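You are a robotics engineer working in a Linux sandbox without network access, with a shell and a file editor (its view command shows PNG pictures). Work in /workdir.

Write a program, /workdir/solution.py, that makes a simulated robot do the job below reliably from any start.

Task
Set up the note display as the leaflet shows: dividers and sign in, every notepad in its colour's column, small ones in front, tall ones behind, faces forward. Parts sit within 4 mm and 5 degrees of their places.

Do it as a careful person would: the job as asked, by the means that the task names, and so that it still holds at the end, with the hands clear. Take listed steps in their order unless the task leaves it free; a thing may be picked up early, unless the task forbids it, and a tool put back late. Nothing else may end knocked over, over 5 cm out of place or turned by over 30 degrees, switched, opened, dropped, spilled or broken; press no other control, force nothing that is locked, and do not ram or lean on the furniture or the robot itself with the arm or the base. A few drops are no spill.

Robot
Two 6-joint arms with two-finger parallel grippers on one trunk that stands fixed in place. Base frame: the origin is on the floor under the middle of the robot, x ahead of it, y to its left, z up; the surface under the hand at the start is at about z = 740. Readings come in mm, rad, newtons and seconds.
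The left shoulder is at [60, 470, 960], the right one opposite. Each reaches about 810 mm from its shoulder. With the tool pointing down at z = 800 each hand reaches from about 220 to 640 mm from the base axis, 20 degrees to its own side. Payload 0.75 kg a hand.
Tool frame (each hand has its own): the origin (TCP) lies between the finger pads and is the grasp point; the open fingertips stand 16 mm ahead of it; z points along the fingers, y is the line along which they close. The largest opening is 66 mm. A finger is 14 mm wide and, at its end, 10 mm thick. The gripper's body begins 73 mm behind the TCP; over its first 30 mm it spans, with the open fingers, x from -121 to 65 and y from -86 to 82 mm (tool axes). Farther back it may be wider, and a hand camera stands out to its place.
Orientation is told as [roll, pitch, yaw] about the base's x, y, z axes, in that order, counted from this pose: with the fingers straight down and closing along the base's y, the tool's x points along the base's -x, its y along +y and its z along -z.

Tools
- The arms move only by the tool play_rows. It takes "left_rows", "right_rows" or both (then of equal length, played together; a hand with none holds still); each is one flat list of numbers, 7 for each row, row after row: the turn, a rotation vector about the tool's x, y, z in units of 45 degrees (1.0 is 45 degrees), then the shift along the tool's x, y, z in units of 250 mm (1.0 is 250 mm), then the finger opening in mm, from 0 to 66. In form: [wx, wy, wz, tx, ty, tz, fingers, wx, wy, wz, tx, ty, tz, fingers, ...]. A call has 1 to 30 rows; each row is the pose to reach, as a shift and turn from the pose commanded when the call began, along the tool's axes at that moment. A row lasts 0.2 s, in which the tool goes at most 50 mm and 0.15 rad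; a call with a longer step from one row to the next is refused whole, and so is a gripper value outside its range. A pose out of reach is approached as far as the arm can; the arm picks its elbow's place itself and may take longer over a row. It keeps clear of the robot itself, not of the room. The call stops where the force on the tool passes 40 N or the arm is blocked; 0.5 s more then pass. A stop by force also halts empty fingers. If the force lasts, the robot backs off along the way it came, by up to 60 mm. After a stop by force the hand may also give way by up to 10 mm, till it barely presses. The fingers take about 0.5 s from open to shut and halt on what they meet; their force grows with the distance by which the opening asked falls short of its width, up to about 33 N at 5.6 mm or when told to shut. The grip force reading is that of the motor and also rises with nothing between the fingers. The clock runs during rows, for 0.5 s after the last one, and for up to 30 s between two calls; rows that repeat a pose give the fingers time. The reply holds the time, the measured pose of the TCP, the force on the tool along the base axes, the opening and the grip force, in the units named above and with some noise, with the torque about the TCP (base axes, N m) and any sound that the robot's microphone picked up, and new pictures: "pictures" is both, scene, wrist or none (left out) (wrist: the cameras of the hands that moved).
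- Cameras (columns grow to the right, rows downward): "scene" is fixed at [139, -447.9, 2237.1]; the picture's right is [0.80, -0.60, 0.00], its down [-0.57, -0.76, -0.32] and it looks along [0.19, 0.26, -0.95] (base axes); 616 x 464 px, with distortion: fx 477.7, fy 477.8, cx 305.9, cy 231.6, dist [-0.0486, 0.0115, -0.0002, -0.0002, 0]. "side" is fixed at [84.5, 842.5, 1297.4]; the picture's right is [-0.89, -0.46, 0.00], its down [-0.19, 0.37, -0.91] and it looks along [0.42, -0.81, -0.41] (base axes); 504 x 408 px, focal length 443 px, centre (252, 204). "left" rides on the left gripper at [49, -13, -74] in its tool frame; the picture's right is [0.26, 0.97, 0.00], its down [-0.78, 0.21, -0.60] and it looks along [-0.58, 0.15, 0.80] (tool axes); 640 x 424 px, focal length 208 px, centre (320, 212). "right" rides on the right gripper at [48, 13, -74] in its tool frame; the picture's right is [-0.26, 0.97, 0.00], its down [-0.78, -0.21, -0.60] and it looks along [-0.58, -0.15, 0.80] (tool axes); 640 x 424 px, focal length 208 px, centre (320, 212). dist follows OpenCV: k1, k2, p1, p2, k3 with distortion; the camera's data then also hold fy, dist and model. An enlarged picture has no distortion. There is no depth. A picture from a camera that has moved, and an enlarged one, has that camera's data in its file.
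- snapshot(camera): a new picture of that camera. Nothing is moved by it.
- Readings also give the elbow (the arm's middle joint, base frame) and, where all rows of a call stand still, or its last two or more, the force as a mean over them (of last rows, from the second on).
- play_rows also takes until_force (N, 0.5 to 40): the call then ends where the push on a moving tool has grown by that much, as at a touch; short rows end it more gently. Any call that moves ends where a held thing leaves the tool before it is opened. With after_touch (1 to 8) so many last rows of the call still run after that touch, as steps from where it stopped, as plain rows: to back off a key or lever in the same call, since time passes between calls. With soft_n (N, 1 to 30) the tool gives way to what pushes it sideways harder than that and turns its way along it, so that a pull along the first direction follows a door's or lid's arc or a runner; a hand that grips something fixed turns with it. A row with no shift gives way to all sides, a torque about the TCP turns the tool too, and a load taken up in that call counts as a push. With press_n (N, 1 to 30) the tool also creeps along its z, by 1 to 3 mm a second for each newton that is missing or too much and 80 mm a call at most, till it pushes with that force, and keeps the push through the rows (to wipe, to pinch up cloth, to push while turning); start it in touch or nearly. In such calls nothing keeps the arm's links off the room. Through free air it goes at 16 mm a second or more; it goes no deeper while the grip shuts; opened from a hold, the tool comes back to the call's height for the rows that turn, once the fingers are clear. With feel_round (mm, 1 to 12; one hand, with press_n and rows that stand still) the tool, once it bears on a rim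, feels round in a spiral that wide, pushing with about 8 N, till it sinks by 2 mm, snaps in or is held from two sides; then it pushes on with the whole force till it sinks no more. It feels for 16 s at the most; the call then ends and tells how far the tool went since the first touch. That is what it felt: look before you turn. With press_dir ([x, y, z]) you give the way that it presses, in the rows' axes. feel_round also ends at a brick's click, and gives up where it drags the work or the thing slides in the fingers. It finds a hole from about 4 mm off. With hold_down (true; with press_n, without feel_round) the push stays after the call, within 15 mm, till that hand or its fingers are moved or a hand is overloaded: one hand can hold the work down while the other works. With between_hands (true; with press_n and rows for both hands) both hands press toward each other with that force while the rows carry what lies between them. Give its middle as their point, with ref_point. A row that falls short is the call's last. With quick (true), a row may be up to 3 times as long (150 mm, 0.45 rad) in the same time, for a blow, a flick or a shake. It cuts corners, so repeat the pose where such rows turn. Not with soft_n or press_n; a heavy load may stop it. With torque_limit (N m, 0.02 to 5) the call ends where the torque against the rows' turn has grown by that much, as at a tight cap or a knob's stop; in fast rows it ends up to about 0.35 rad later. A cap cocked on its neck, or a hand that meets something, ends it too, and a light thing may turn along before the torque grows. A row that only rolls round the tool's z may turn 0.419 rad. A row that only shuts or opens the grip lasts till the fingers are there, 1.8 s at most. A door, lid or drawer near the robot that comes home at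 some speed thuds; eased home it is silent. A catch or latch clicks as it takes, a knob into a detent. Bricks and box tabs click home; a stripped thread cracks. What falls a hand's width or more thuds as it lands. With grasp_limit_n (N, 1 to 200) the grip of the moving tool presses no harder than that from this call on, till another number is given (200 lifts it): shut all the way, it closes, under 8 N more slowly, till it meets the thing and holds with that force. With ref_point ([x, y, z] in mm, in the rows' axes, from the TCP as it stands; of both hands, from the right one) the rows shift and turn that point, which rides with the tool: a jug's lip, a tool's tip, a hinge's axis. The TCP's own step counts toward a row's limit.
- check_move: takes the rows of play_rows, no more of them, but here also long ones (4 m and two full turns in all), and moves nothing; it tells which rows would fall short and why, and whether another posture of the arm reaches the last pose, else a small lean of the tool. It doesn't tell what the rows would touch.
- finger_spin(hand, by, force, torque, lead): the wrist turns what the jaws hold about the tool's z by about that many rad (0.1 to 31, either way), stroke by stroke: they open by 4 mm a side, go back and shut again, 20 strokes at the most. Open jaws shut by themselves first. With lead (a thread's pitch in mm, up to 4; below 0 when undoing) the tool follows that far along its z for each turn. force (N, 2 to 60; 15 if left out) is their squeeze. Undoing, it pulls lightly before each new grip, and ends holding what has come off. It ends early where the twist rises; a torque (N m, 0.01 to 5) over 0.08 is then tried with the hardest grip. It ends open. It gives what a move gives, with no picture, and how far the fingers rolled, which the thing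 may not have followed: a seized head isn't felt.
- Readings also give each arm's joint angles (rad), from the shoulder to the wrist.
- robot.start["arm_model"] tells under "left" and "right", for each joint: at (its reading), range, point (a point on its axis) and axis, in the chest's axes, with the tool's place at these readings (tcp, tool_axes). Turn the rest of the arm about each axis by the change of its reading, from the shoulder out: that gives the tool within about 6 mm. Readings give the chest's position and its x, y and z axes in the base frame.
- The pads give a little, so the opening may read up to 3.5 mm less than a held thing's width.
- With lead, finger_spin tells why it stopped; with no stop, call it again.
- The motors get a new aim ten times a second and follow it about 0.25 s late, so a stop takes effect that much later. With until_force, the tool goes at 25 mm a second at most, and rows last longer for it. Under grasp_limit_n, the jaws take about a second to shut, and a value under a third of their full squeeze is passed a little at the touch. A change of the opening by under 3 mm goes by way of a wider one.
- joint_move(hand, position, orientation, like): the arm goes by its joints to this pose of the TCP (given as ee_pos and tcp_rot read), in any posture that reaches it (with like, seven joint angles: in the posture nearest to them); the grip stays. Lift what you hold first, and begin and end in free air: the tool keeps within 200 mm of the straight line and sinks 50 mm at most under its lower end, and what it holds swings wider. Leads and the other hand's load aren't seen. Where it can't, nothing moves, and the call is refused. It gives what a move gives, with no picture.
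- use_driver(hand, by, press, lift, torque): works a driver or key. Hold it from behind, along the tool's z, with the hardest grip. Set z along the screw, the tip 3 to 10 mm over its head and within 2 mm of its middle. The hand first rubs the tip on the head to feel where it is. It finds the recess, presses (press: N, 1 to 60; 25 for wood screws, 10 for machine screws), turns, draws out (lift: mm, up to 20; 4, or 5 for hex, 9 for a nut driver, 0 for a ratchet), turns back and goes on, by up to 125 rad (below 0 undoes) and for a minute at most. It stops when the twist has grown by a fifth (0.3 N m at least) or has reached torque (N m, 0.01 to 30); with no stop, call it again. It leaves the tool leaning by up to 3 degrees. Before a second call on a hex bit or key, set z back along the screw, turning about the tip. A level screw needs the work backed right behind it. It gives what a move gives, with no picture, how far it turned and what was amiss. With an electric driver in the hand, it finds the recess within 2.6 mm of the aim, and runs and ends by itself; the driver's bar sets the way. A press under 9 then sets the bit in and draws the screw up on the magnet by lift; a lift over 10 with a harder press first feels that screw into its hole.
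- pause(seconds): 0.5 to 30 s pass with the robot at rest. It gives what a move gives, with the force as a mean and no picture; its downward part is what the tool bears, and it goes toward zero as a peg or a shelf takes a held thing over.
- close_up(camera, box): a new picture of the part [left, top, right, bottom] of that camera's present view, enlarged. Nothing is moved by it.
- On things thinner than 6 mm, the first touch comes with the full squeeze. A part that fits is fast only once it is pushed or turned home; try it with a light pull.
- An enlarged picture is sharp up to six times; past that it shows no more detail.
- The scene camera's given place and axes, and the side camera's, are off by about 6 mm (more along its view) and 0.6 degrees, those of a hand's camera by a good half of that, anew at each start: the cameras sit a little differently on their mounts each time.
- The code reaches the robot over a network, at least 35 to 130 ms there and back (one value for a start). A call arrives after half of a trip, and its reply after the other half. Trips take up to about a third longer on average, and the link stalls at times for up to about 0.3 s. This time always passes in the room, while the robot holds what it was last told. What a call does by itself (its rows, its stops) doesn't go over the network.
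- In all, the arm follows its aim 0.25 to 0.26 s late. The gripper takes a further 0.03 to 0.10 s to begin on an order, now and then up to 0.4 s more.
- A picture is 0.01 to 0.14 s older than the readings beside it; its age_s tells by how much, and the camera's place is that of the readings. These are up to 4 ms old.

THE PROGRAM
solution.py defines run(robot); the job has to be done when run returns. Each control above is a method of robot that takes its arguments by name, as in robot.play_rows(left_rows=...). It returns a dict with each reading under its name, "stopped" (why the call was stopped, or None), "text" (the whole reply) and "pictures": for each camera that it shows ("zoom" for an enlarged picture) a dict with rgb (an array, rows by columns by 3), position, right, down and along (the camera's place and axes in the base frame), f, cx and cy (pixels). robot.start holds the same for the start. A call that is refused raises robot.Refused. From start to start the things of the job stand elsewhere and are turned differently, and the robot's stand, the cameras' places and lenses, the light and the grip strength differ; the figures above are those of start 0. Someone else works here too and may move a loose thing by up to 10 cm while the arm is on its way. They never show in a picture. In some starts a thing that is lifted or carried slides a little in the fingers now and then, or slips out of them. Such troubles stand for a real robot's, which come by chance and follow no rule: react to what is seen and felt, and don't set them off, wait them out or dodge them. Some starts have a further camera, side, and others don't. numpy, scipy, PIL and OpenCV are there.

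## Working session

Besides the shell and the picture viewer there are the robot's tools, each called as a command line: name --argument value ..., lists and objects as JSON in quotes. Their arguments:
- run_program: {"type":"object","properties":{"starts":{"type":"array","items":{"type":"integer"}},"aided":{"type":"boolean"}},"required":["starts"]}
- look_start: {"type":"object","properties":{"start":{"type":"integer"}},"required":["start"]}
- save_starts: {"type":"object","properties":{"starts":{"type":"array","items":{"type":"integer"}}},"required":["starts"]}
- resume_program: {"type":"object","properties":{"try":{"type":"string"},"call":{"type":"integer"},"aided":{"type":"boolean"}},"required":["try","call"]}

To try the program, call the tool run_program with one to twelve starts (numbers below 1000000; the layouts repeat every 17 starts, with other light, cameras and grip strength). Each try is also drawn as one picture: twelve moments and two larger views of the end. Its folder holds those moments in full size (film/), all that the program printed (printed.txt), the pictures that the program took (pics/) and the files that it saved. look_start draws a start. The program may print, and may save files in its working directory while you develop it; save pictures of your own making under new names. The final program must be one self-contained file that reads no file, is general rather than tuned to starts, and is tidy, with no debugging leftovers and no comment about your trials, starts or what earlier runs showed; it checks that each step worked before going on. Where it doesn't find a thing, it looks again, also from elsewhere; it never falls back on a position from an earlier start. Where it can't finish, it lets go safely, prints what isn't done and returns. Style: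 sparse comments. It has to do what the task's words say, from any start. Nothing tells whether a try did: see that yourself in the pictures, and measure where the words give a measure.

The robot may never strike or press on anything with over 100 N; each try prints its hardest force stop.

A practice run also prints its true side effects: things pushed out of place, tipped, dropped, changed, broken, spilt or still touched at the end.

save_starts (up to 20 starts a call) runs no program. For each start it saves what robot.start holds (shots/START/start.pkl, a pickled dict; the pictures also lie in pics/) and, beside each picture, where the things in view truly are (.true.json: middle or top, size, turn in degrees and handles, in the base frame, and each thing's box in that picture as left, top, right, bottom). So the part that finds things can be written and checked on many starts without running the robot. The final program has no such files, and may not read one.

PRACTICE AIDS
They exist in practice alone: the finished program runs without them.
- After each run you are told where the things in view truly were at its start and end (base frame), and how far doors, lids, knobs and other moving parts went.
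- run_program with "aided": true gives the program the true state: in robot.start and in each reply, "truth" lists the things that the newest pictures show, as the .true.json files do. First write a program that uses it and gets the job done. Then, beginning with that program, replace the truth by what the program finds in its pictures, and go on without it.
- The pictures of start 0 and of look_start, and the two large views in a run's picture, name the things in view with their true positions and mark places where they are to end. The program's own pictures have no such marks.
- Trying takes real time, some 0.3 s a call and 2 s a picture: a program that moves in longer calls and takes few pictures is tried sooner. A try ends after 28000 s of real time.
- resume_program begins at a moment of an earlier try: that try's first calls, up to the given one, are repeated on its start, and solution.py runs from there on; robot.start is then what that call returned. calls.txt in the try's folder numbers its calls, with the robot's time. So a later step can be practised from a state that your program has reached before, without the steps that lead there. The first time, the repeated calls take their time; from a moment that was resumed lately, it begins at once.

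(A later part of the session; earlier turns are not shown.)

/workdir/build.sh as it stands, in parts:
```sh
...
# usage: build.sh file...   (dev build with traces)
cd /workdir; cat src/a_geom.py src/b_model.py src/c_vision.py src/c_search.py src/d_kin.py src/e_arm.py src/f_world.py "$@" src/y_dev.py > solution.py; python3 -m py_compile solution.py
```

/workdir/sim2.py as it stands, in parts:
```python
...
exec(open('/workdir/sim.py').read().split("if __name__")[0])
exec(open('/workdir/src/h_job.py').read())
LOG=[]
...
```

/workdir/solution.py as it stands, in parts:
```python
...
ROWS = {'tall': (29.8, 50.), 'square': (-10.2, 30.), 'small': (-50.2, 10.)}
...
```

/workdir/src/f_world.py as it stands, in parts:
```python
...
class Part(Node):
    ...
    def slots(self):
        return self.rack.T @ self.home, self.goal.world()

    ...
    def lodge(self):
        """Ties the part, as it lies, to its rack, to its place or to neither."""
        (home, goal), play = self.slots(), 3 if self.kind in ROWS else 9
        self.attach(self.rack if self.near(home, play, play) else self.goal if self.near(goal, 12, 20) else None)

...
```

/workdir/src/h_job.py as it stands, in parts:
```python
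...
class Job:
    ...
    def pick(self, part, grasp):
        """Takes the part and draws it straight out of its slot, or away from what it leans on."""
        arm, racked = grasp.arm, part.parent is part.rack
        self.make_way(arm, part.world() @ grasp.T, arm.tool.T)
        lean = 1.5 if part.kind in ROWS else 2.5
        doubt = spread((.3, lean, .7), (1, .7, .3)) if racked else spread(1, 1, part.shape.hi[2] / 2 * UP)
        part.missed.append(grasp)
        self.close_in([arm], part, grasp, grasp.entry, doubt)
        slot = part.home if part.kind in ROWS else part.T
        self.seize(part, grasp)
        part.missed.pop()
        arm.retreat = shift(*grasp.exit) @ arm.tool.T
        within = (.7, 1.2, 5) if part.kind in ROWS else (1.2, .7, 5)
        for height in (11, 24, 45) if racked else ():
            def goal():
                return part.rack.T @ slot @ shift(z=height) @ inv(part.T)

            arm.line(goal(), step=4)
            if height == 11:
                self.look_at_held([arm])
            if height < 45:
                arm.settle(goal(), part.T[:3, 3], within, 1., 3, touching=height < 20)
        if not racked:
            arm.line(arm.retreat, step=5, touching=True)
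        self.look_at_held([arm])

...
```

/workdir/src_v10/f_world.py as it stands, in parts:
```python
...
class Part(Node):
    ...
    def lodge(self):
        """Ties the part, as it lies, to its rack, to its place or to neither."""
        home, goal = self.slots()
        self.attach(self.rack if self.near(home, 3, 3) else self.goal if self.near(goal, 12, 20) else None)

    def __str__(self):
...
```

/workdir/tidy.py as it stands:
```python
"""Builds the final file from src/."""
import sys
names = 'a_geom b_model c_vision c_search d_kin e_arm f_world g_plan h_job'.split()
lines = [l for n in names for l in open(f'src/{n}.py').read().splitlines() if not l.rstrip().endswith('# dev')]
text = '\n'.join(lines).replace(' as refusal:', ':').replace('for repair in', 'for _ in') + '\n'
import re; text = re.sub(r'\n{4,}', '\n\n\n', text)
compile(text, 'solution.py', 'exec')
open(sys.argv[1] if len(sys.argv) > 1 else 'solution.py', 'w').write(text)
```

run_program --starts '[850021,3,16,11,6,10]' --aided true

```text
start 850021: the program ran to its end; ended at 294 s after 312 calls; force stops 0; side effects: none; picture: runs/052_start850021/film.png
truly, at the start (base frame, mm): small bagged notepad middle [313.0, 175.0, 784.0], turned -91.0 degrees; small bagged notepad middle [353.0, 174.0, 784.0], turned -91.0 degrees; square bagged notepad middle [393.0, 173.0, 796.0], turned -91.0 degrees; square bagged notepad middle [433.0, 172.0, 796.0], turned -91.0 degrees; tall bagged notepad middle [473.0, 171.0, 812.0], turned -91.0 degrees; tall bagged notepad middle [513.0, 170.0, 812.0], turned -91.0 degrees; small bagged notepad middle [314.0, -357.0, 784.0], turned -84.0 degrees; small bagged notepad middle [354.0, -353.0, 784.0], turned -84.0 degrees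; square bagged notepad middle [394.0, -349.0, 796.0], turned -84.0 degrees; square bagged notepad middle [434.0, -345.0, 796.0], turned -84.0 degrees; tall bagged notepad middle [474.0, -341.0, 812.0], turned -84.0 degrees; tall bagged notepad middle [513.0, -336.0, 812.0], turned -84.0 degrees; display divider middle [469.0, -482.0, 805.0], turned -63.0 degrees; display divider middle [483.0, -509.0, 805.0], turned -63.0 degrees; display divider middle [497.0, -535.0, 805.0], turned -63.0 degrees; header sign middle [373.0, 290.0, 788.0], turned 2.0 degrees
truly, at the end (base frame, mm): small bagged notepad middle [313.0, 175.0, 784.0], turned -91.0 degrees; small bagged notepad middle [353.0, 174.0, 784.0], turned -91.0 degrees; square bagged notepad middle [393.0, 173.0, 796.0], turned -91.0 degrees; square bagged notepad middle [433.0, 172.0, 796.0], turned -91.0 degrees; tall bagged notepad middle [473.0, 171.0, 812.0], turned -91.0 degrees; tall bagged notepad middle [513.0, 170.0, 812.0], turned -91.0 degrees; small bagged notepad middle [314.0, -357.0, 784.0], turned -84.0 degrees; small bagged notepad middle [354.0, -353.0, 784.0], turned -84.0 degrees; square bagged notepad middle [394.0, -349.0, 796.0], turned -84.0 degrees; square bagged notepad middle [434.0, -345.0, 796.0], turned -84.0 degrees; tall bagged notepad middle [474.0, -341.0, 812.0], turned -84.0 degrees; tall bagged notepad middle [513.0, -336.0, 812.0], turned -84.0 degrees; display divider middle [475.0, -2.0, 809.0], turned -90.0 degrees; display divider middle [474.0, -90.0, 809.0], turned -90.0 degrees; display divider middle [474.0, -178.0, 809.0], turned -90.0 degrees; header sign middle [373.0, 290.0, 788.0], turned 2.0 degrees
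[(np.True_, 1), (np.True_, 1), (np.True_, 1)]

start 3: the program ran to its end; ended at 339 s after 344 calls; force stops 0; side effects: none; picture: runs/052_start3/film.png
truly, at the start (base frame, mm): small bagged notepad middle [396.0, 186.0, 784.0], turned -96.0 degrees; small bagged notepad middle [436.0, 181.0, 784.0], turned -96.0 degrees; square bagged notepad middle [475.0, 177.0, 796.0], turned -96.0 degrees; square bagged notepad middle [515.0, 172.0, 796.0], turned -96.0 degrees; tall bagged notepad middle [555.0, 168.0, 812.0], turned -96.0 degrees; tall bagged notepad middle [595.0, 163.0, 812.0], turned -96.0 degrees; small bagged notepad middle [379.0, -353.0, 784.0], turned -90.0 degrees; small bagged notepad middle [419.0, -353.0, 784.0], turned -90.0 degrees; square bagged notepad middle [459.0, -353.0, 796.0], turned -90.0 degrees; square bagged notepad middle [499.0, -352.0, 796.0], turned -90.0 degrees; tall bagged notepad middle [539.0, -352.0, 812.0], turned -90.0 degrees; tall bagged notepad middle [579.0, -352.0, 812.0], turned -90.0 degrees; display divider middle [581.0, -489.0, 805.0], turned -125.0 degrees; display divider middle [564.0, -514.0, 805.0], turned -125.0 degrees; display divider middle [546.0, -538.0, 805.0], turned -125.0 degrees; header sign middle [490.0, 284.0, 788.0], turned -3.0 degrees
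truly, at the end (base frame, mm): small bagged notepad middle [396.0, 186.0, 784.0], turned -96.0 degrees; small bagged notepad middle [436.0, 181.0, 784.0], turned -96.0 degrees; square bagged notepad middle [475.0, 177.0, 796.0], turned -96.0 degrees; square bagged notepad middle [515.0, 172.0, 796.0], turned -96.0 degrees; tall bagged notepad middle [555.0, 168.0, 812.0], turned -96.0 degrees; tall bagged notepad middle [595.0, 163.0, 812.0], turned -96.0 degrees; small bagged notepad middle [379.0, -353.0, 784.0], turned -90.0 degrees; small bagged notepad middle [419.0, -353.0, 784.0], turned -90.0 degrees; square bagged notepad middle [459.0, -353.0, 796.0], turned -90.0 degrees; square bagged notepad middle [499.0, -352.0, 796.0], turned -90.0 degrees; tall bagged notepad middle [539.0, -352.0, 812.0], turned -90.0 degrees; tall bagged notepad middle [579.0, -352.0, 812.0], turned -90.0 degrees; display divider middle [524.0, -2.0, 809.0], turned -90.0 degrees; display divider middle [523.0, -90.0, 809.0], turned -90.0 degrees; display divider middle [524.0, -178.0, 809.0], turned -90.0 degrees; header sign middle [490.0, 284.0, 788.0], turned -3.0 degrees
[(np.True_, 1), (np.True_, 1), (np.True_, 2)]

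start 16: the program ran to its end; ended at 308 s after 304 calls; force stops 0; side effects: none; picture: runs/052_start16/film.png
truly, at the start (base frame, mm): small bagged notepad middle [375.0, 177.0, 784.0], turned -89.0 degrees; small bagged notepad middle [415.0, 178.0, 784.0], turned -89.0 degrees; square bagged notepad middle [455.0, 179.0, 796.0], turned -89.0 degrees; square bagged notepad middle [495.0, 179.0, 796.0], turned -89.0 degrees; tall bagged notepad middle [535.0, 180.0, 812.0], turned -89.0 degrees; tall bagged notepad middle [575.0, 181.0, 812.0], turned -89.0 degrees; small bagged notepad middle [368.0, -356.0, 784.0], turned -86.0 degrees; small bagged notepad middle [408.0, -353.0, 784.0], turned -86.0 degrees; square bagged notepad middle [448.0, -350.0, 796.0], turned -86.0 degrees; square bagged notepad middle [487.0, -347.0, 796.0], turned -86.0 degrees; tall bagged notepad middle [527.0, -344.0, 812.0], turned -86.0 degrees; tall bagged notepad middle [567.0, -342.0, 812.0], turned -86.0 degrees; display divider middle [612.0, -496.0, 805.0], turned -128.0 degrees; display divider middle [594.0, -520.0, 805.0], turned -128.0 degrees; display divider middle [576.0, -544.0, 805.0], turned -128.0 degrees; header sign middle [504.0, 328.0, 788.0], turned 9.0 degrees
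truly, at the end (base frame, mm): small bagged notepad middle [375.0, 177.0, 784.0], turned -89.0 degrees; small bagged notepad middle [415.0, 178.0, 784.0], turned -89.0 degrees; square bagged notepad middle [455.0, 179.0, 796.0], turned -89.0 degrees; square bagged notepad middle [495.0, 179.0, 796.0], turned -89.0 degrees; tall bagged notepad middle [535.0, 180.0, 812.0], turned -89.0 degrees; tall bagged notepad middle [575.0, 181.0, 812.0], turned -89.0 degrees; small bagged notepad middle [368.0, -356.0, 784.0], turned -86.0 degrees; small bagged notepad middle [408.0, -353.0, 784.0], turned -86.0 degrees; square bagged notepad middle [448.0, -350.0, 796.0], turned -86.0 degrees; square bagged notepad middle [487.0, -347.0, 796.0], turned -86.0 degrees; tall bagged notepad middle [527.0, -344.0, 812.0], turned -86.0 degrees; tall bagged notepad middle [567.0, -342.0, 812.0], turned -86.0 degrees; display divider middle [524.0, -2.0, 809.0], turned -90.0 degrees; display divider middle [524.0, -90.0, 809.0], turned -90.0 degrees; display divider middle [524.0, -178.0, 809.0], turned -90.0 degrees; header sign middle [504.0, 328.0, 788.0], turned 9.0 degrees
[(np.True_, 1), (np.True_, 1), (np.True_, 1)]

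start 11: the program ran to its end; ended at 276 s after 310 calls; force stops 0; side effects: none; picture: runs/052_start11/film.png
truly, at the start (base frame, mm): small bagged notepad middle [361.0, 154.0, 784.0], turned -86.0 degrees; small bagged notepad middle [401.0, 156.0, 784.0], turned -86.0 degrees; square bagged notepad middle [441.0, 159.0, 796.0], turned -86.0 degrees; square bagged notepad middle [481.0, 161.0, 796.0], turned -86.0 degrees; tall bagged notepad middle [521.0, 164.0, 812.0], turned -86.0 degrees; tall bagged notepad middle [561.0, 166.0, 812.0], turned -86.0 degrees; small bagged notepad middle [403.0, -346.0, 784.0], turned -87.0 degrees; small bagged notepad middle [443.0, -344.0, 784.0], turned -87.0 degrees; square bagged notepad middle [483.0, -343.0, 796.0], turned -87.0 degrees; square bagged notepad middle [523.0, -341.0, 796.0], turned -87.0 degrees; tall bagged notepad middle [563.0, -339.0, 812.0], turned -87.0 degrees; tall bagged notepad middle [603.0, -337.0, 812.0], turned -87.0 degrees; display divider middle [435.0, -478.0, 805.0], turned -127.0 degrees; display divider middle [417.0, -502.0, 805.0], turned -127.0 degrees; display divider middle [398.0, -526.0, 805.0], turned -127.0 degrees; header sign middle [499.0, 274.0, 788.0], turned 2.0 degrees
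truly, at the end (base frame, mm): small bagged notepad middle [361.0, 154.0, 784.0], turned -86.0 degrees; small bagged notepad middle [401.0, 156.0, 784.0], turned -86.0 degrees; square bagged notepad middle [441.0, 159.0, 796.0], turned -86.0 degrees; square bagged notepad middle [481.0, 161.0, 796.0], turned -86.0 degrees; tall bagged notepad middle [521.0, 164.0, 812.0], turned -86.0 degrees; tall bagged notepad middle [561.0, 166.0, 812.0], turned -86.0 degrees; small bagged notepad middle [403.0, -346.0, 784.0], turned -87.0 degrees; small bagged notepad middle [443.0, -344.0, 784.0], turned -87.0 degrees; square bagged notepad middle [483.0, -343.0, 796.0], turned -87.0 degrees; square bagged notepad middle [523.0, -341.0, 796.0], turned -87.0 degrees; tall bagged notepad middle [563.0, -339.0, 812.0], turned -87.0 degrees; tall bagged notepad middle [603.0, -337.0, 812.0], turned -87.0 degrees; display divider middle [525.0, -2.0, 809.0], turned -90.0 degrees; display divider middle [525.0, -90.0, 809.0], turned -90.0 degrees; display divider middle [525.0, -178.0, 809.0], turned -90.0 degrees; header sign middle [499.0, 274.0, 788.0], turned 2.0 degrees
[(np.True_, 1), (np.True_, 1), (np.True_, 1)]

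start 6: the program ran to its end; ended at 303 s after 333 calls; force stops 0; side effects: none; picture: runs/052_start6/film.png
truly, at the start (base frame, mm): small bagged notepad middle [385.0, 159.0, 784.0], turned -85.0 degrees; small bagged notepad middle [425.0, 162.0, 784.0], turned -85.0 degrees; square bagged notepad middle [464.0, 166.0, 796.0], turned -85.0 degrees; square bagged notepad middle [504.0, 169.0, 796.0], turned -85.0 degrees; tall bagged notepad middle [544.0, 172.0, 812.0], turned -85.0 degrees; tall bagged notepad middle [584.0, 176.0, 812.0], turned -85.0 degrees; small bagged notepad middle [363.0, -338.0, 784.0], turned -89.0 degrees; small bagged notepad middle [403.0, -338.0, 784.0], turned -89.0 degrees; square bagged notepad middle [443.0, -337.0, 796.0], turned -89.0 degrees; square bagged notepad middle [483.0, -337.0, 796.0], turned -89.0 degrees; tall bagged notepad middle [523.0, -336.0, 812.0], turned -89.0 degrees; tall bagged notepad middle [563.0, -335.0, 812.0], turned -89.0 degrees; display divider middle [602.0, -476.0, 805.0], turned -101.0 degrees; display divider middle [597.0, -505.0, 805.0], turned -101.0 degrees; display divider middle [591.0, -535.0, 805.0], turned -101.0 degrees; header sign middle [511.0, 326.0, 788.0], turned 7.0 degrees
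truly, at the end (base frame, mm): small bagged notepad middle [385.0, 159.0, 784.0], turned -85.0 degrees; small bagged notepad middle [425.0, 162.0, 784.0], turned -85.0 degrees; square bagged notepad middle [464.0, 166.0, 796.0], turned -85.0 degrees; square bagged notepad middle [504.0, 169.0, 796.0], turned -85.0 degrees; tall bagged notepad middle [544.0, 172.0, 812.0], turned -85.0 degrees; tall bagged notepad middle [584.0, 176.0, 812.0], turned -85.0 degrees; small bagged notepad middle [363.0, -338.0, 784.0], turned -89.0 degrees; small bagged notepad middle [403.0, -338.0, 784.0], turned -89.0 degrees; square bagged notepad middle [443.0, -337.0, 796.0], turned -89.0 degrees; square bagged notepad middle [483.0, -337.0, 796.0], turned -89.0 degrees; tall bagged notepad middle [523.0, -336.0, 812.0], turned -89.0 degrees; tall bagged notepad middle [563.0, -335.0, 812.0], turned -89.0 degrees; display divider middle [524.0, -2.0, 809.0], turned -90.0 degrees; display divider middle [524.0, -90.0, 809.0], turned -90.0 degrees; display divider middle [524.0, -178.0, 809.0], turned -90.0 degrees; header sign middle [511.0, 326.0, 788.0], turned 7.0 degrees
[(np.True_, 1), (np.True_, 1), (np.True_, 1)]

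start 10: the program ran to its end; ended at 314 s after 353 calls; force stops 0; side effects: none; picture: runs/052_start10/film.png
truly, at the start (base frame, mm): small bagged notepad middle [316.0, 106.0, 784.0], turned -90.0 degrees; small bagged notepad middle [356.0, 106.0, 784.0], turned -90.0 degrees; square bagged notepad middle [396.0, 106.0, 796.0], turned -90.0 degrees; square bagged notepad middle [436.0, 107.0, 796.0], turned -90.0 degrees; tall bagged notepad middle [476.0, 107.0, 812.0], turned -90.0 degrees; tall bagged notepad middle [516.0, 107.0, 812.0], turned -90.0 degrees; small bagged notepad middle [318.0, -391.0, 784.0], turned -95.0 degrees; small bagged notepad middle [358.0, -394.0, 784.0], turned -95.0 degrees; square bagged notepad middle [398.0, -397.0, 796.0], turned -95.0 degrees; square bagged notepad middle [438.0, -401.0, 796.0], turned -95.0 degrees; tall bagged notepad middle [478.0, -404.0, 812.0], turned -95.0 degrees; tall bagged notepad middle [518.0, -407.0, 812.0], turned -95.0 degrees; display divider middle [354.0, -514.0, 805.0], turned -88.0 degrees; display divider middle [355.0, -544.0, 805.0], turned -88.0 degrees; display divider middle [356.0, -574.0, 805.0], turned -88.0 degrees; header sign middle [435.0, 268.0, 788.0], turned -4.0 degrees
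truly, at the end (base frame, mm): small bagged notepad middle [316.0, 106.0, 784.0], turned -90.0 degrees; small bagged notepad middle [356.0, 106.0, 784.0], turned -90.0 degrees; square bagged notepad middle [396.0, 106.0, 796.0], turned -90.0 degrees; square bagged notepad middle [436.0, 107.0, 796.0], turned -90.0 degrees; tall bagged notepad middle [476.0, 107.0, 812.0], turned -90.0 degrees; tall bagged notepad middle [516.0, 107.0, 812.0], turned -90.0 degrees; small bagged notepad middle [318.0, -391.0, 784.0], turned -95.0 degrees; small bagged notepad middle [358.0, -394.0, 784.0], turned -95.0 degrees; square bagged notepad middle [398.0, -397.0, 796.0], turned -95.0 degrees; square bagged notepad middle [438.0, -401.0, 796.0], turned -95.0 degrees; tall bagged notepad middle [478.0, -404.0, 812.0], turned -95.0 degrees; tall bagged notepad middle [518.0, -407.0, 812.0], turned -95.0 degrees; display divider middle [475.0, -52.0, 809.0], turned -90.0 degrees; display divider middle [475.0, -140.0, 809.0], turned -90.0 degrees; display divider middle [475.0, -228.0, 809.0], turned -90.0 degrees; header sign middle [435.0, 268.0, 788.0], turned -4.0 degrees
[(np.True_, 1), (np.True_, 1), (np.True_, 1)]
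```

```bash
cd /workdir; cp -r src src_v11; for s in 850021 3 16 11 6 10; do echo == $s; f=runs/052_start$s/trace.txt; grep -E "^TROUBLE|^FOUND|^rack|^INHAND|^STOPPED|^SHORT|BLOCKED" $f | cut -c1-150;  awk '/^RACKS/{p=1} p' $f | awk '/^PLAN/{p=1} /^  post/{p=0} p' | grep "look right" | awk '{printf "%s ", $3}'; echo; grep -E "entered" $f | sed 's/  entered//' | tr '\n' ' '; echo; grep "route" $f | awk '$5<0' ; done
```

```text
== 850021
INHAND 31.1 [-1.2, -0.3, 0.7, 0.8, 2.2, -1.1]
INHAND 30.6 [-1.4, 0.3, -0.1, 1.7, 2.3, -0.4]
rack 0.63 [0.0, 0.0, 0.0, 0.0, 0.0, 0.0]
FOUND divider 1.24 rack [-3.5, -5.8, -65.3, 501.7, -550.0, 745.8] T[2.6, -0.1, -0.6]
INHAND 30.7 [-1.4, -0.5, 0.2, -0.0, 2.3, 1.2]
BLOCKED divider 0 83.4 75.89 [0.2, -0.6, 0.1, 0.4, -2.7, 75.7]
0.76 0.75 0.76 0.66 0.77 0.69 0.68 0.71 0.68 0.78 0.81 0.82 0.76 0.75 
 [0.0, -0.2, 0.1, -0.9, 0.9, -2.9]  [-0.1, 0.2, 0.3, -0.3, -0.7, -3.2]  [-0.1, 0.2, -0.1, -2.6, 0.1, -1.6]  [-0.1, -0.1, 0.1, 0.3, -0.9, -1.0]  [0.1, 0.1, 0.3, -0.6, -1.3, -3.4] 
  route right -10.69 1 -0.39 5 [16.6, 6.0]
== 3
INHAND 33.1 [-0.2, -0.1, -0.2, -1.9, 0.1, 0.8]
BLOCKED divider 0 83.4 78.88 [-0.2, -0.2, 0.2, 0.6, -3.0, 79.1]
BLOCKED divider 1 58.8 60.47 [0.3, 0.1, -0.1, -0.4, -0.4, 60.4]
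BLOCKED divider 3 21.5 18.73 [-0.4, -0.4, -0.7, 0.2, 0.1, 18.4]
INHAND 33.7 [-0.2, -0.3, -0.0, 1.2, -0.1, -4.1]
rack 0.54 [0.0, 0.0, 0.0, 0.0, 0.0, 0.0]
FOUND divider 1.25 rack [-2.5, -2.4, -124.7, 551.6, -537.3, 749.3] T[-0.1, 0.8, 3.2]
INHAND 32.3 [-0.1, -1.0, -0.1, 4.0, 0.1, -5.5]
TROUBLE the divider has slid in the fingers [(0.0, 66.1), (32.3, 4.2)] [528.0, -179.2, 854.8] call 289
INHAND 33.2 [0.0, 0.1, -0.1, 0.0, 0.0, 0.2]
0.73 0.75 0.8 0.79 0.75 0.76 0.74 0.75 0.8 0.79 0.79 0.77 0.8 0.81 0.81 
 [0.2, 0.1, 0.3, -1.3, -0.2, -0.9]  [0.1, 0.2, 0.1, -1.1, -1.1, -1.2]  [0.1, 0.2, -0.2, -0.1, -0.3, -0.9]  [0.1, 0.2, -0.2, -0.6, 1.0, -1.8]  [0.1, -0.1, 0.2, -0.9, -0.9, -2.2] 
== 16
INHAND 32.3 [-0.2, -0.1, -0.2, -1.5, -0.1, 0.3]
BLOCKED divider 1 58.8 56.32 [0.1, 0.1, 0.2, -0.1, -2.2, 56.3]
INHAND 32.1 [-0.2, 0.4, -0.1, 1.1, 0.0, 0.1]
rack 0.61 [0.0, 0.0, 0.0, 0.0, 0.0, 0.0]
FOUND divider 1.17 rack [4.8, 4.2, -127.3, 577.3, -535.5, 746.4] T[0.2, 0.1, 0.2]
INHAND 31.8 [-0.2, 1.4, -0.1, 0.2, -0.0, -1.4]
0.74 0.66 0.68 0.8 0.72 0.75 0.75 0.77 0.78 0.81 0.75 0.85 0.83 
 [-0.1, -0.0, 0.2, -1.1, 1.0, -1.3]  [-0.1, -0.1, -0.1, -1.1, -0.2, -1.3]  [-0.3, -0.0, -0.1, -1.3, 0.4, -1.9]  [-0.2, 0.2, 0.1, -0.4, -0.1, -2.5]  [-0.3, 0.0, -0.1, -0.8, -0.1, -2.2] 
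== 11
INHAND 32.9 [-0.2, 0.0, -0.1, 0.5, -0.0, 0.6]
INHAND 33.4 [-0.1, -0.0, -0.2, 1.0, 0.1, 0.2]
BLOCKED divider 3 21.5 18.52 [-0.2, -0.5, -0.4, 0.1, 0.2, 18.3]
rack 0.67 [0.0, 0.0, 0.0, 0.0, 0.0, 0.0]
FOUND divider 1.39 rack [6.9, 3.4, -127.0, 399.1, -530.1, 746.6] T[0.6, -0.9, 0.3]
INHAND 33.2 [-0.4, -0.5, 0.3, -0.8, 0.2, -5.4]
BLOCKED divider 0 83.4 78.87 [0.2, 0.1, 0.3, -0.1, -0.1, 78.7]
BLOCKED divider 1 58.8 56.0 [-0.0, -0.0, -0.0, -0.6, -1.4, 56.0]
0.75 0.75 0.72 0.76 0.7 0.71 0.77 0.74 0.73 0.76 0.74 0.8 0.81 
 [0.1, 0.1, 0.2, -1.7, -0.1, -1.9]  [-0.1, -0.1, -0.2, -1.7, 1.5, -2.7]  [-0.1, -0.2, 0.1, -1.0, -1.1, -2.6]  [0.3, -0.1, 0.2, -0.5, -1.0, -2.7]  [-0.1, -0.0, -0.3, -0.4, 0.2, -2.6] 
== 6
INHAND 32.7 [-0.1, -0.3, -0.2, -0.3, 0.1, -0.6]
INHAND 33.0 [-0.2, -0.4, -0.1, 2.1, 0.1, -0.3]
rack 0.68 [0.0, 0.0, 0.0, 0.0, 0.0, 0.0]
FOUND divider 1.49 rack [-2.2, -1.6, -100.6, 595.4, -530.2, 744.1] T[4.9, -0.6, -1.9]
INHAND 32.9 [-0.2, 0.6, -0.1, 2.0, 0.2, 2.6]
BLOCKED divider 0 83.4 77.9 [-0.1, 0.4, 0.3, -0.3, -2.1, 77.9]
0.77 0.68 0.83 0.77 0.73 0.77 0.74 0.73 0.75 0.77 0.8 0.8 0.79 0.84 0.84 
 [-0.2, 0.1, 0.0, 0.8, -0.2, -1.2]  [-0.1, -0.2, -0.1, -1.1, -0.9, -1.9]  [0.0, -0.1, 0.1, -2.6, -0.9, -1.8]  [-0.3, -0.0, -0.1, -1.5, -0.5, -0.3]  [0.0, -0.2, 0.1, -0.9, -0.8, -1.7] 
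== 10
INHAND 33.3 [0.0, 0.2, -0.0, 0.4, 0.1, 1.0]
SHORT right [0.6, 0.2, 0.5, -0.3, 0.5, 8.4] [-0.4, -0.0, 2.8, 2.6, 0.5, -3.1] ['right hand out of reach, approached as far as the arm can: row 4 (row 
SHORT right [2.7, 3.1, 1.9, -3.7, 1.0, 3.8] [-0.4, -0.0, 2.8, 2.6, 0.5, -3.0] ['right hand out of reach, approached as far as the arm can: row 3 (row 
INHAND 32.7 [0.1, 0.3, -0.0, -0.1, 0.2, -5.7]
BLOCKED divider 3 21.5 19.27 [-0.3, -0.2, -0.0, -0.5, -0.0, 19.0]
rack 0.63 [0.0, 0.0, 0.0, 0.0, 0.0, 0.0]
FOUND divider 1.53 rack [4.9, 4.9, -87.0, 353.0, -572.4, 744.8] T[0.2, -0.7, -1.6]
INHAND 33.2 [-0.2, -0.1, 0.1, 0.1, 0.1, 2.1]
0.77 0.75 0.77 0.79 0.77 0.75 0.78 0.79 0.8 0.77 0.78 0.76 0.79 0.8 
 [-0.1, 0.1, 0.1, -2.4, -0.3, -1.2]  [0.6, 0.0, 0.3, -1.9, -1.3, -1.5]  [-0.4, -0.1, 0.2, -6.9, -0.2, -7.6]  [-0.4, -0.1, -0.1, -0.1, 0.6, -2.1]  [-0.1, 0.0, -0.3, -0.5, 0.1, -2.5] 
```

```bash
cd /workdir; f=runs/052_start10/trace.txt; grep -E "^PLAN" $f; awk '/^TIPPED/{n++} n==1' $f | head -24 | cut -c1-330; cat src/d_kin.py | sed -n 1,100p
```

```text
PLAN divider 1.24 |r tilt 45 lean 0 roll -1 th 4.8 at [0, 8, 77] [0.0, 1.5]
PLAN divider 1.12 |r tilt 45 lean 0 roll -1 th 4.8 at [0, 8, 77] [0.0, 1.5]
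PLAN divider 1.27 |r tilt 45 lean 0 roll -1 th 4.8 at [0, 8, 77] [0.0, 1.5]
PLAN divider 0.63 |r tilt 15 lean 0 roll -1 th 4.8 at [0, 8, 77] [0.0, 1.5]
PLAN divider 0.63 |r tilt 15 lean 0 roll -1 th 4.8 at [0, 8, 77] [0.0, 1.5]
TIPPED -1
PLAN divider 1.27 |r tilt 45 lean 0 roll -1 th 4.8 at [0, 8, 77] [0.0, 1.5]
  route right 0.47 0 0.47 2 [19.0, 21.1]
  arrived right [-0.3, -0.1, 0.1, 1.2, 0.8, 0.4] [-0.5, -0.3, 2.7, 1.7, 0.4, -2.2]
  clear 30
  look right 0.75 [-0.1, 0.0, -0.1, -0.2, 0.1, -0.1] [((0.77), [-0.1, -5.6, 0.1, -0.2, 0.2, -0.1], 'T[-1.7, -0.2, -0.3]')] 41
  look right 0.78 [0.1, 0.0, 0.2, -0.0, -0.1, -0.0] [((0.62), [0.0, -0.6, -0.1, 1.0, 0.0, 0.1], 'T[-1.4, -0.6, -0.2]')] 42
  settled 0 [-0.0, -0.2, 0.1, 1.0, 0.2, 0.3]
SHORT right [0.6, 0.2, 0.5, -0.3, 0.5, 8.4] [-0.4, -0.0, 2.8, 2.6, 0.5, -3.1] ['right hand out of reach, approached as far as the arm can: row 4 (row 4: joint 6 at its end (1 is at the shoulder); short by 8.0 mm and 0.0 rad)']
  entered [-0.4, -0.1, 0.2, -6.9, -0.2, -7.6]
SHORT right [2.7, 3.1, 1.9, -3.7, 1.0, 3.8] [-0.4, -0.0, 2.8, 2.6, 0.5, -3.0] ['right hand out of reach, approached as far as the arm can: row 3 (row 3: joint 6 at its end (1 is at the shoulder); short by 6.0 mm and 0.017 rad)']
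CLOSED divider 4.0 32.9 [-1.1, 0.7, 0.2, -0.7, 0.3, -5.1]
  look right 0.79 [-0.0, -0.1, -0.2, -0.2, -0.3, 0.0] [((0.58), [-0.0, -0.4, -0.1, 0.6, -0.0, -0.1], 'T[-1.4, -1.3, -0.5]')] 43
  settled 0 [-0.5, -0.1, 0.1, 0.8, -0.2, 1.2]
  settled 1 [0.2, -0.0, 0.0, -0.3, 0.0, -0.1]
  look right 0.8 [-0.1, -0.1, -0.2, -0.7, -0.4, 0.4] [((0.64), [-0.0, 0.0, -0.1, 0.1, -0.0, -0.1], 'T[0.2, -0.4, -0.1]')] 44
  route right -9.51 2 2.0 6 [24.4, 6.0]
  arrived right [0.1, 0.1, -0.2, 0.2, -0.1, 0.9] [0.9, 0.3, 1.7, -0.9, 0.8, 1.5]
  post left 1.57 [473.4, -141.2, 833.6] [357.2, 107.9, 993.4]
  route left 3.0 0 3.0 2 [25.0, 25.0]
  arrived left [0.1, -0.2, 0.1, -0.3, -0.1, -0.3] [0.8, -0.0, 2.1, 0.9, 0.4, -1.2]
  look left 0.71 [0.3, -0.1, 0.1, -3.5, 0.9, -1.7] [] 45
  look right 0.78 [-0.1, -0.2, 0.0, 0.4, -0.1, -0.5] [((0.66), [-0.4, 0.1, 0.1, -0.1, 0.2, 0.0], 'T[-0.0, -0.2, -0.0]')] 46
  look left 0.74 [-0.1, -0.1, -0.0, 0.6, -0.5, 0.0] [((0.68), [-0.4, 0.1, 0.1, -0.1, 0.2, 0.0], 'T[-0.0, -0.2, -0.0]')] 47

# ---------------------------------------------------------------- the arms' joints

DOWN = np.diag([-1., 1., -1.])
JOINTS = [0, 1, 3, 4, 5, 6]
FRICTION = np.array([3, 0, 0, 3, 4, 4]) / 1000
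SAG = np.array([0, 47, 23, 70, 0, 0]) / 1000
MARGINS = np.array([[.1, -.1], [.1, -.1], [.4, -.1], [.1, -.1], [.1, -.1], [.1, -.1]])
SCATTER = np.array([1.2, 2, 2, 1.5, 1.5, 1.5]) / 1000


def tool_pose(reading, hand):
    return pose(Rotation.from_euler('xyz', reading[hand + '_tcp_rot']).as_matrix() @ DOWN, reading[hand + '_ee_pos'])


def nearest_turn(M):
    u, _, v = np.linalg.svd(M)
    return u @ v


def camera_pose(picture):
    return pose(nearest_turn(np.array([picture[k] for k in ('right', 'down', 'along')]).T), picture['position'])


class Joints:
    def __init__(self, start, hand):
        model, self.side = start['arm_model'][hand], 1 if hand == 'right' else -1
        self.at, self.range, self.axis, point = (np.array(model[k], float)[JOINTS] for k in ('at', 'range', 'axis', 'point'))
        chest = pose(nearest_turn(np.array(start['chest axes']).T), start['chest position'])
        self.point = apply(chest, point)
        self.axis = self.axis @ chest[:3, :3].T / norm(self.axis, axis=1, keepdims=True)
        self.tool = chest @ pose(nearest_turn(np.array(model['tool_axes']).T), model['tcp'])
        self.shoulder = self.point[1]
        self.wrist = apply(inv(self.tool), self.point[4])
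        self.upper, self.fore = np.diff(self.chain(np.zeros(6))[2][[1, 2, 4]], axis=0)

    def chain(self, q):
        R, p, axes, points = np.eye(3), np.zeros(3), [], []
        for angle, axis, point in zip(q - self.at, self.axis, self.point):
            axes.append(R @ axis)
            points.append(R @ point + p)
            R = R @ rot(axis * angle)
            p = points[-1] - R @ point
        return pose(R, p) @ self.tool, np.array(axes), np.array(points)

    def forward(self, q):
        """The tool's pose, and its turn and shift (base axes) for each joint."""
        T, axes, points = self.chain(q)
        return T, np.c_[axes, np.cross(axes, T[:3, 3] - points)].T

    def links(self, q):
        """The frames of the upper arm and the forearm."""
        T, axes, points = self.chain(q)
        return [aimed(points[b] - points[a], axes[1], points[a]) for a, b in ((1, 2), (2, 4))]

    def guess(self, T):
        """The posture for this pose, in closed form, with the elbow up and the forearm least twisted."""
        out, a, b = apply(T, self.wrist) - self.shoulder, norm(self.upper), norm(self.fore)
        d, crook = min(norm(out), a + b - 1), np.arctan2(self.upper[0], self.upper[2])
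        heading, bend = np.arctan2(out[1], out[0]), np.arccos((d * d - a * a - b * b) / (2 * a * b))
        lean = np.arctan2(norm(out[:2]), out[2]) - np.arctan2(b * np.sin(bend), a + b * np.cos(bend))
        R = (rot(heading * UP) @ rot([0, lean + bend, 0])).T @ T[:3, :3]
        k = -1 if R[0, 2] < -.2 * abs(R[1, 2]) else 1
        return np.array([self.side * heading, lean - crook, bend + crook, self.side * np.arctan2(k * R[1, 2], k * R[0, 2]),
                         k * np.arccos(np.clip(R[2, 2], -1, 1)), self.side * np.arctan2(k * R[2, 1], -k * R[2, 0])])

    def solve(self, T, q):
        for _ in range(40):
            now, J = self.forward(q)
            miss = gap(now, T)
            if norm(miss * WEIGHTS) < .003:
                break
            J = J * WEIGHTS[:, None]
            step = np.linalg.solve(J.T @ J + 4 * np.eye(6), J.T @ (miss * WEIGHTS))
            q = q + step / max(1, np.abs(step).max() / .3)
        return q

    def displaced(self, q, by):
        """This posture with the wrist shifted, as far as the arm reaches, and the wrist's joints left as they are."""
        T = self.forward(q)[0]
        return self.limited(np.r_[(q + self.guess(shift(*by) @ T) - self.guess(T))[:3], q[3:]])

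    def limited(self, q):
        return np.clip(q, *(self.range + MARGINS).T)

    def stretch(self, T):
        return norm(apply(T, self.wrist) - self.shoulder)


WEIGHTS = np.array([200, 200, 200, 1, 1, 1.])


def gap(A, B):
    """The turn and shift from one pose to another, in base axes."""
    return np.r_[rotvec(B[:3, :3] @ A[:3, :3].T), B[:3, 3] - A[:3, 3]]


def moved(T, by):
    return pose(rot(by[:3]) @ T[:3, :3], T[:3, 3] + by[3:])
```

```bash
cd /workdir; python3 - <<'E'
def sub(f,a,b):
    s=open(f).read(); assert s.count(a)==1,(f,a,s.count(a)); open(f,'w').write(s.replace(a,b))
sub('src/h_job.py',"""        slot = part.home if part.kind in ROWS else part.T
""","""        # A thin part may lean in its slot, and is drawn out as it leans.
        slot = part.home if part.kind in ROWS else part.T
""")
sub('src/f_world.py',"""        (home, goal), play = self.slots(), 3 if self.kind in ROWS else 9
""","""        home, goal = self.slots()
        play = 3 if self.kind in ROWS else 9
""")
E
python3 tidy.py; python3 chk.py solution.py; awk 'length>130' solution.py; diff final_v1.py solution.py; cp solution.py final_v2.py; md5sum solution.py; rm -rf src_v11; cp -r src src_v11
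```

```text
unused globals {'pad_shape', 'run'}
unused methods {'__str__'}
unread attrs set()
239c239,240
<     'divider rack': Shape([box((-42.9, 42.9), (-76, 79), (0, 21), 'rack')]),
---
>     'divider rack': Shape([box((-42.9, 42.9), (-77.9, 77.9), (0, 21), 'rack')]
>                           + [box((x - 3.2, x + 3.2), (-71.8, 71.8), (20, 21.05), 'hole') for x in (-30, 0, 30)]),
1175c1176,1177
<         self.attach(self.rack if self.near(home, 3, 3) else self.goal if self.near(goal, 12, 20) else None)
---
>         play = 3 if self.kind in ROWS else 9
>         self.attach(self.rack if self.near(home, play, play) else self.goal if self.near(goal, 12, 20) else None)
1585c1587
<         grasp.entry, grasp.exit = UP, 45 * UP
---
>         grasp.entry, grasp.exit = W[:3, 2], 45 * UP
1709c1711
<         for heading, dip, distance in itertools.product(range(5, 66, 15), range(25, 56, 10), (240, 290, 340, 400)):
---
>         for heading, dip, distance in itertools.product(range(-55, 66, 15), range(25, 56, 10), (240, 290, 340, 400)):
1713c1715
<             options.append((cost + norm(gap(arm.tool.T, T) * WEIGHTS) / 2000, len(options), T))
---
>             options.append((cost + 20 * (heading < 0) + norm(gap(arm.tool.T, T) * WEIGHTS) / 2000, len(options), T))
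1771,1772c1773,1778
<             legs = choose(([stops[leg], via, stops[leg + 1]] for via in vias if spare(via) >= 0), (least + .5, 0, q, None))[3]
<             if legs is None:
---
>             vias = [via for via in vias if spare(via) >= 0]
>             for a, b in ((leg, leg + 1), (max(leg - 1, 0), leg + 1), (leg, min(leg + 2, len(stops) - 1))):
>                 legs = choose(([stops[a], via, stops[b]] for via in vias), (least + .5, 0, q, None))[3]
>                 if legs is not None:
>                     break
>             else:
1774c1780
<             best = choose([stops[:leg] + legs + stops[leg + 2:]], (-np.inf,))
---
>             best = choose([stops[:a] + legs + stops[b + 1:]], (-np.inf,))
1873c1879
<         arm = arms[0]
---
>         arm, back = arms[0], back @ part.world()[:3, :3]
1876c1882
<             return shift(*back * (distance + 3 * grasp.across)) @ part.world() @ grasp.T
---
>             return part.world() @ shift(*back * (distance + 3 * grasp.across)) @ grasp.T
1893a1900,1901
>         if norm(gap(arm.tool.T, goal())[3:]) > 14:
>             raise Trouble(f'the hand was stopped at the {part}')
1909c1917,1918
<         doubt = spread((.3, 1.5, .7), (1, .7, .3)) if racked else spread(1, 1, part.shape.hi[2] / 2 * UP)
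---
>         lean = 1.5 if part.kind in ROWS else 2.5
>         doubt = spread((.3, lean, .7), (1, .7, .3)) if racked else spread(1, 1, part.shape.hi[2] / 2 * UP)
1911a1921,1922
>         # A thin part may lean in its slot, and is drawn out as it leans.
>         slot = part.home if part.kind in ROWS else part.T
1918c1929
<                 return raised(part.rack.T @ part.home, height) @ inv(part.T)
---
>                 return part.rack.T @ slot @ shift(z=height) @ inv(part.T)
2067c2078
<         if part.parent is part.rack:
---
>         if norm(gap(last, part.slots()[0])[3:]) < 9:
2087a2099
>             part.T = last
b71e6d3896eba36dd5e009a4e97740d5  solution.py
```

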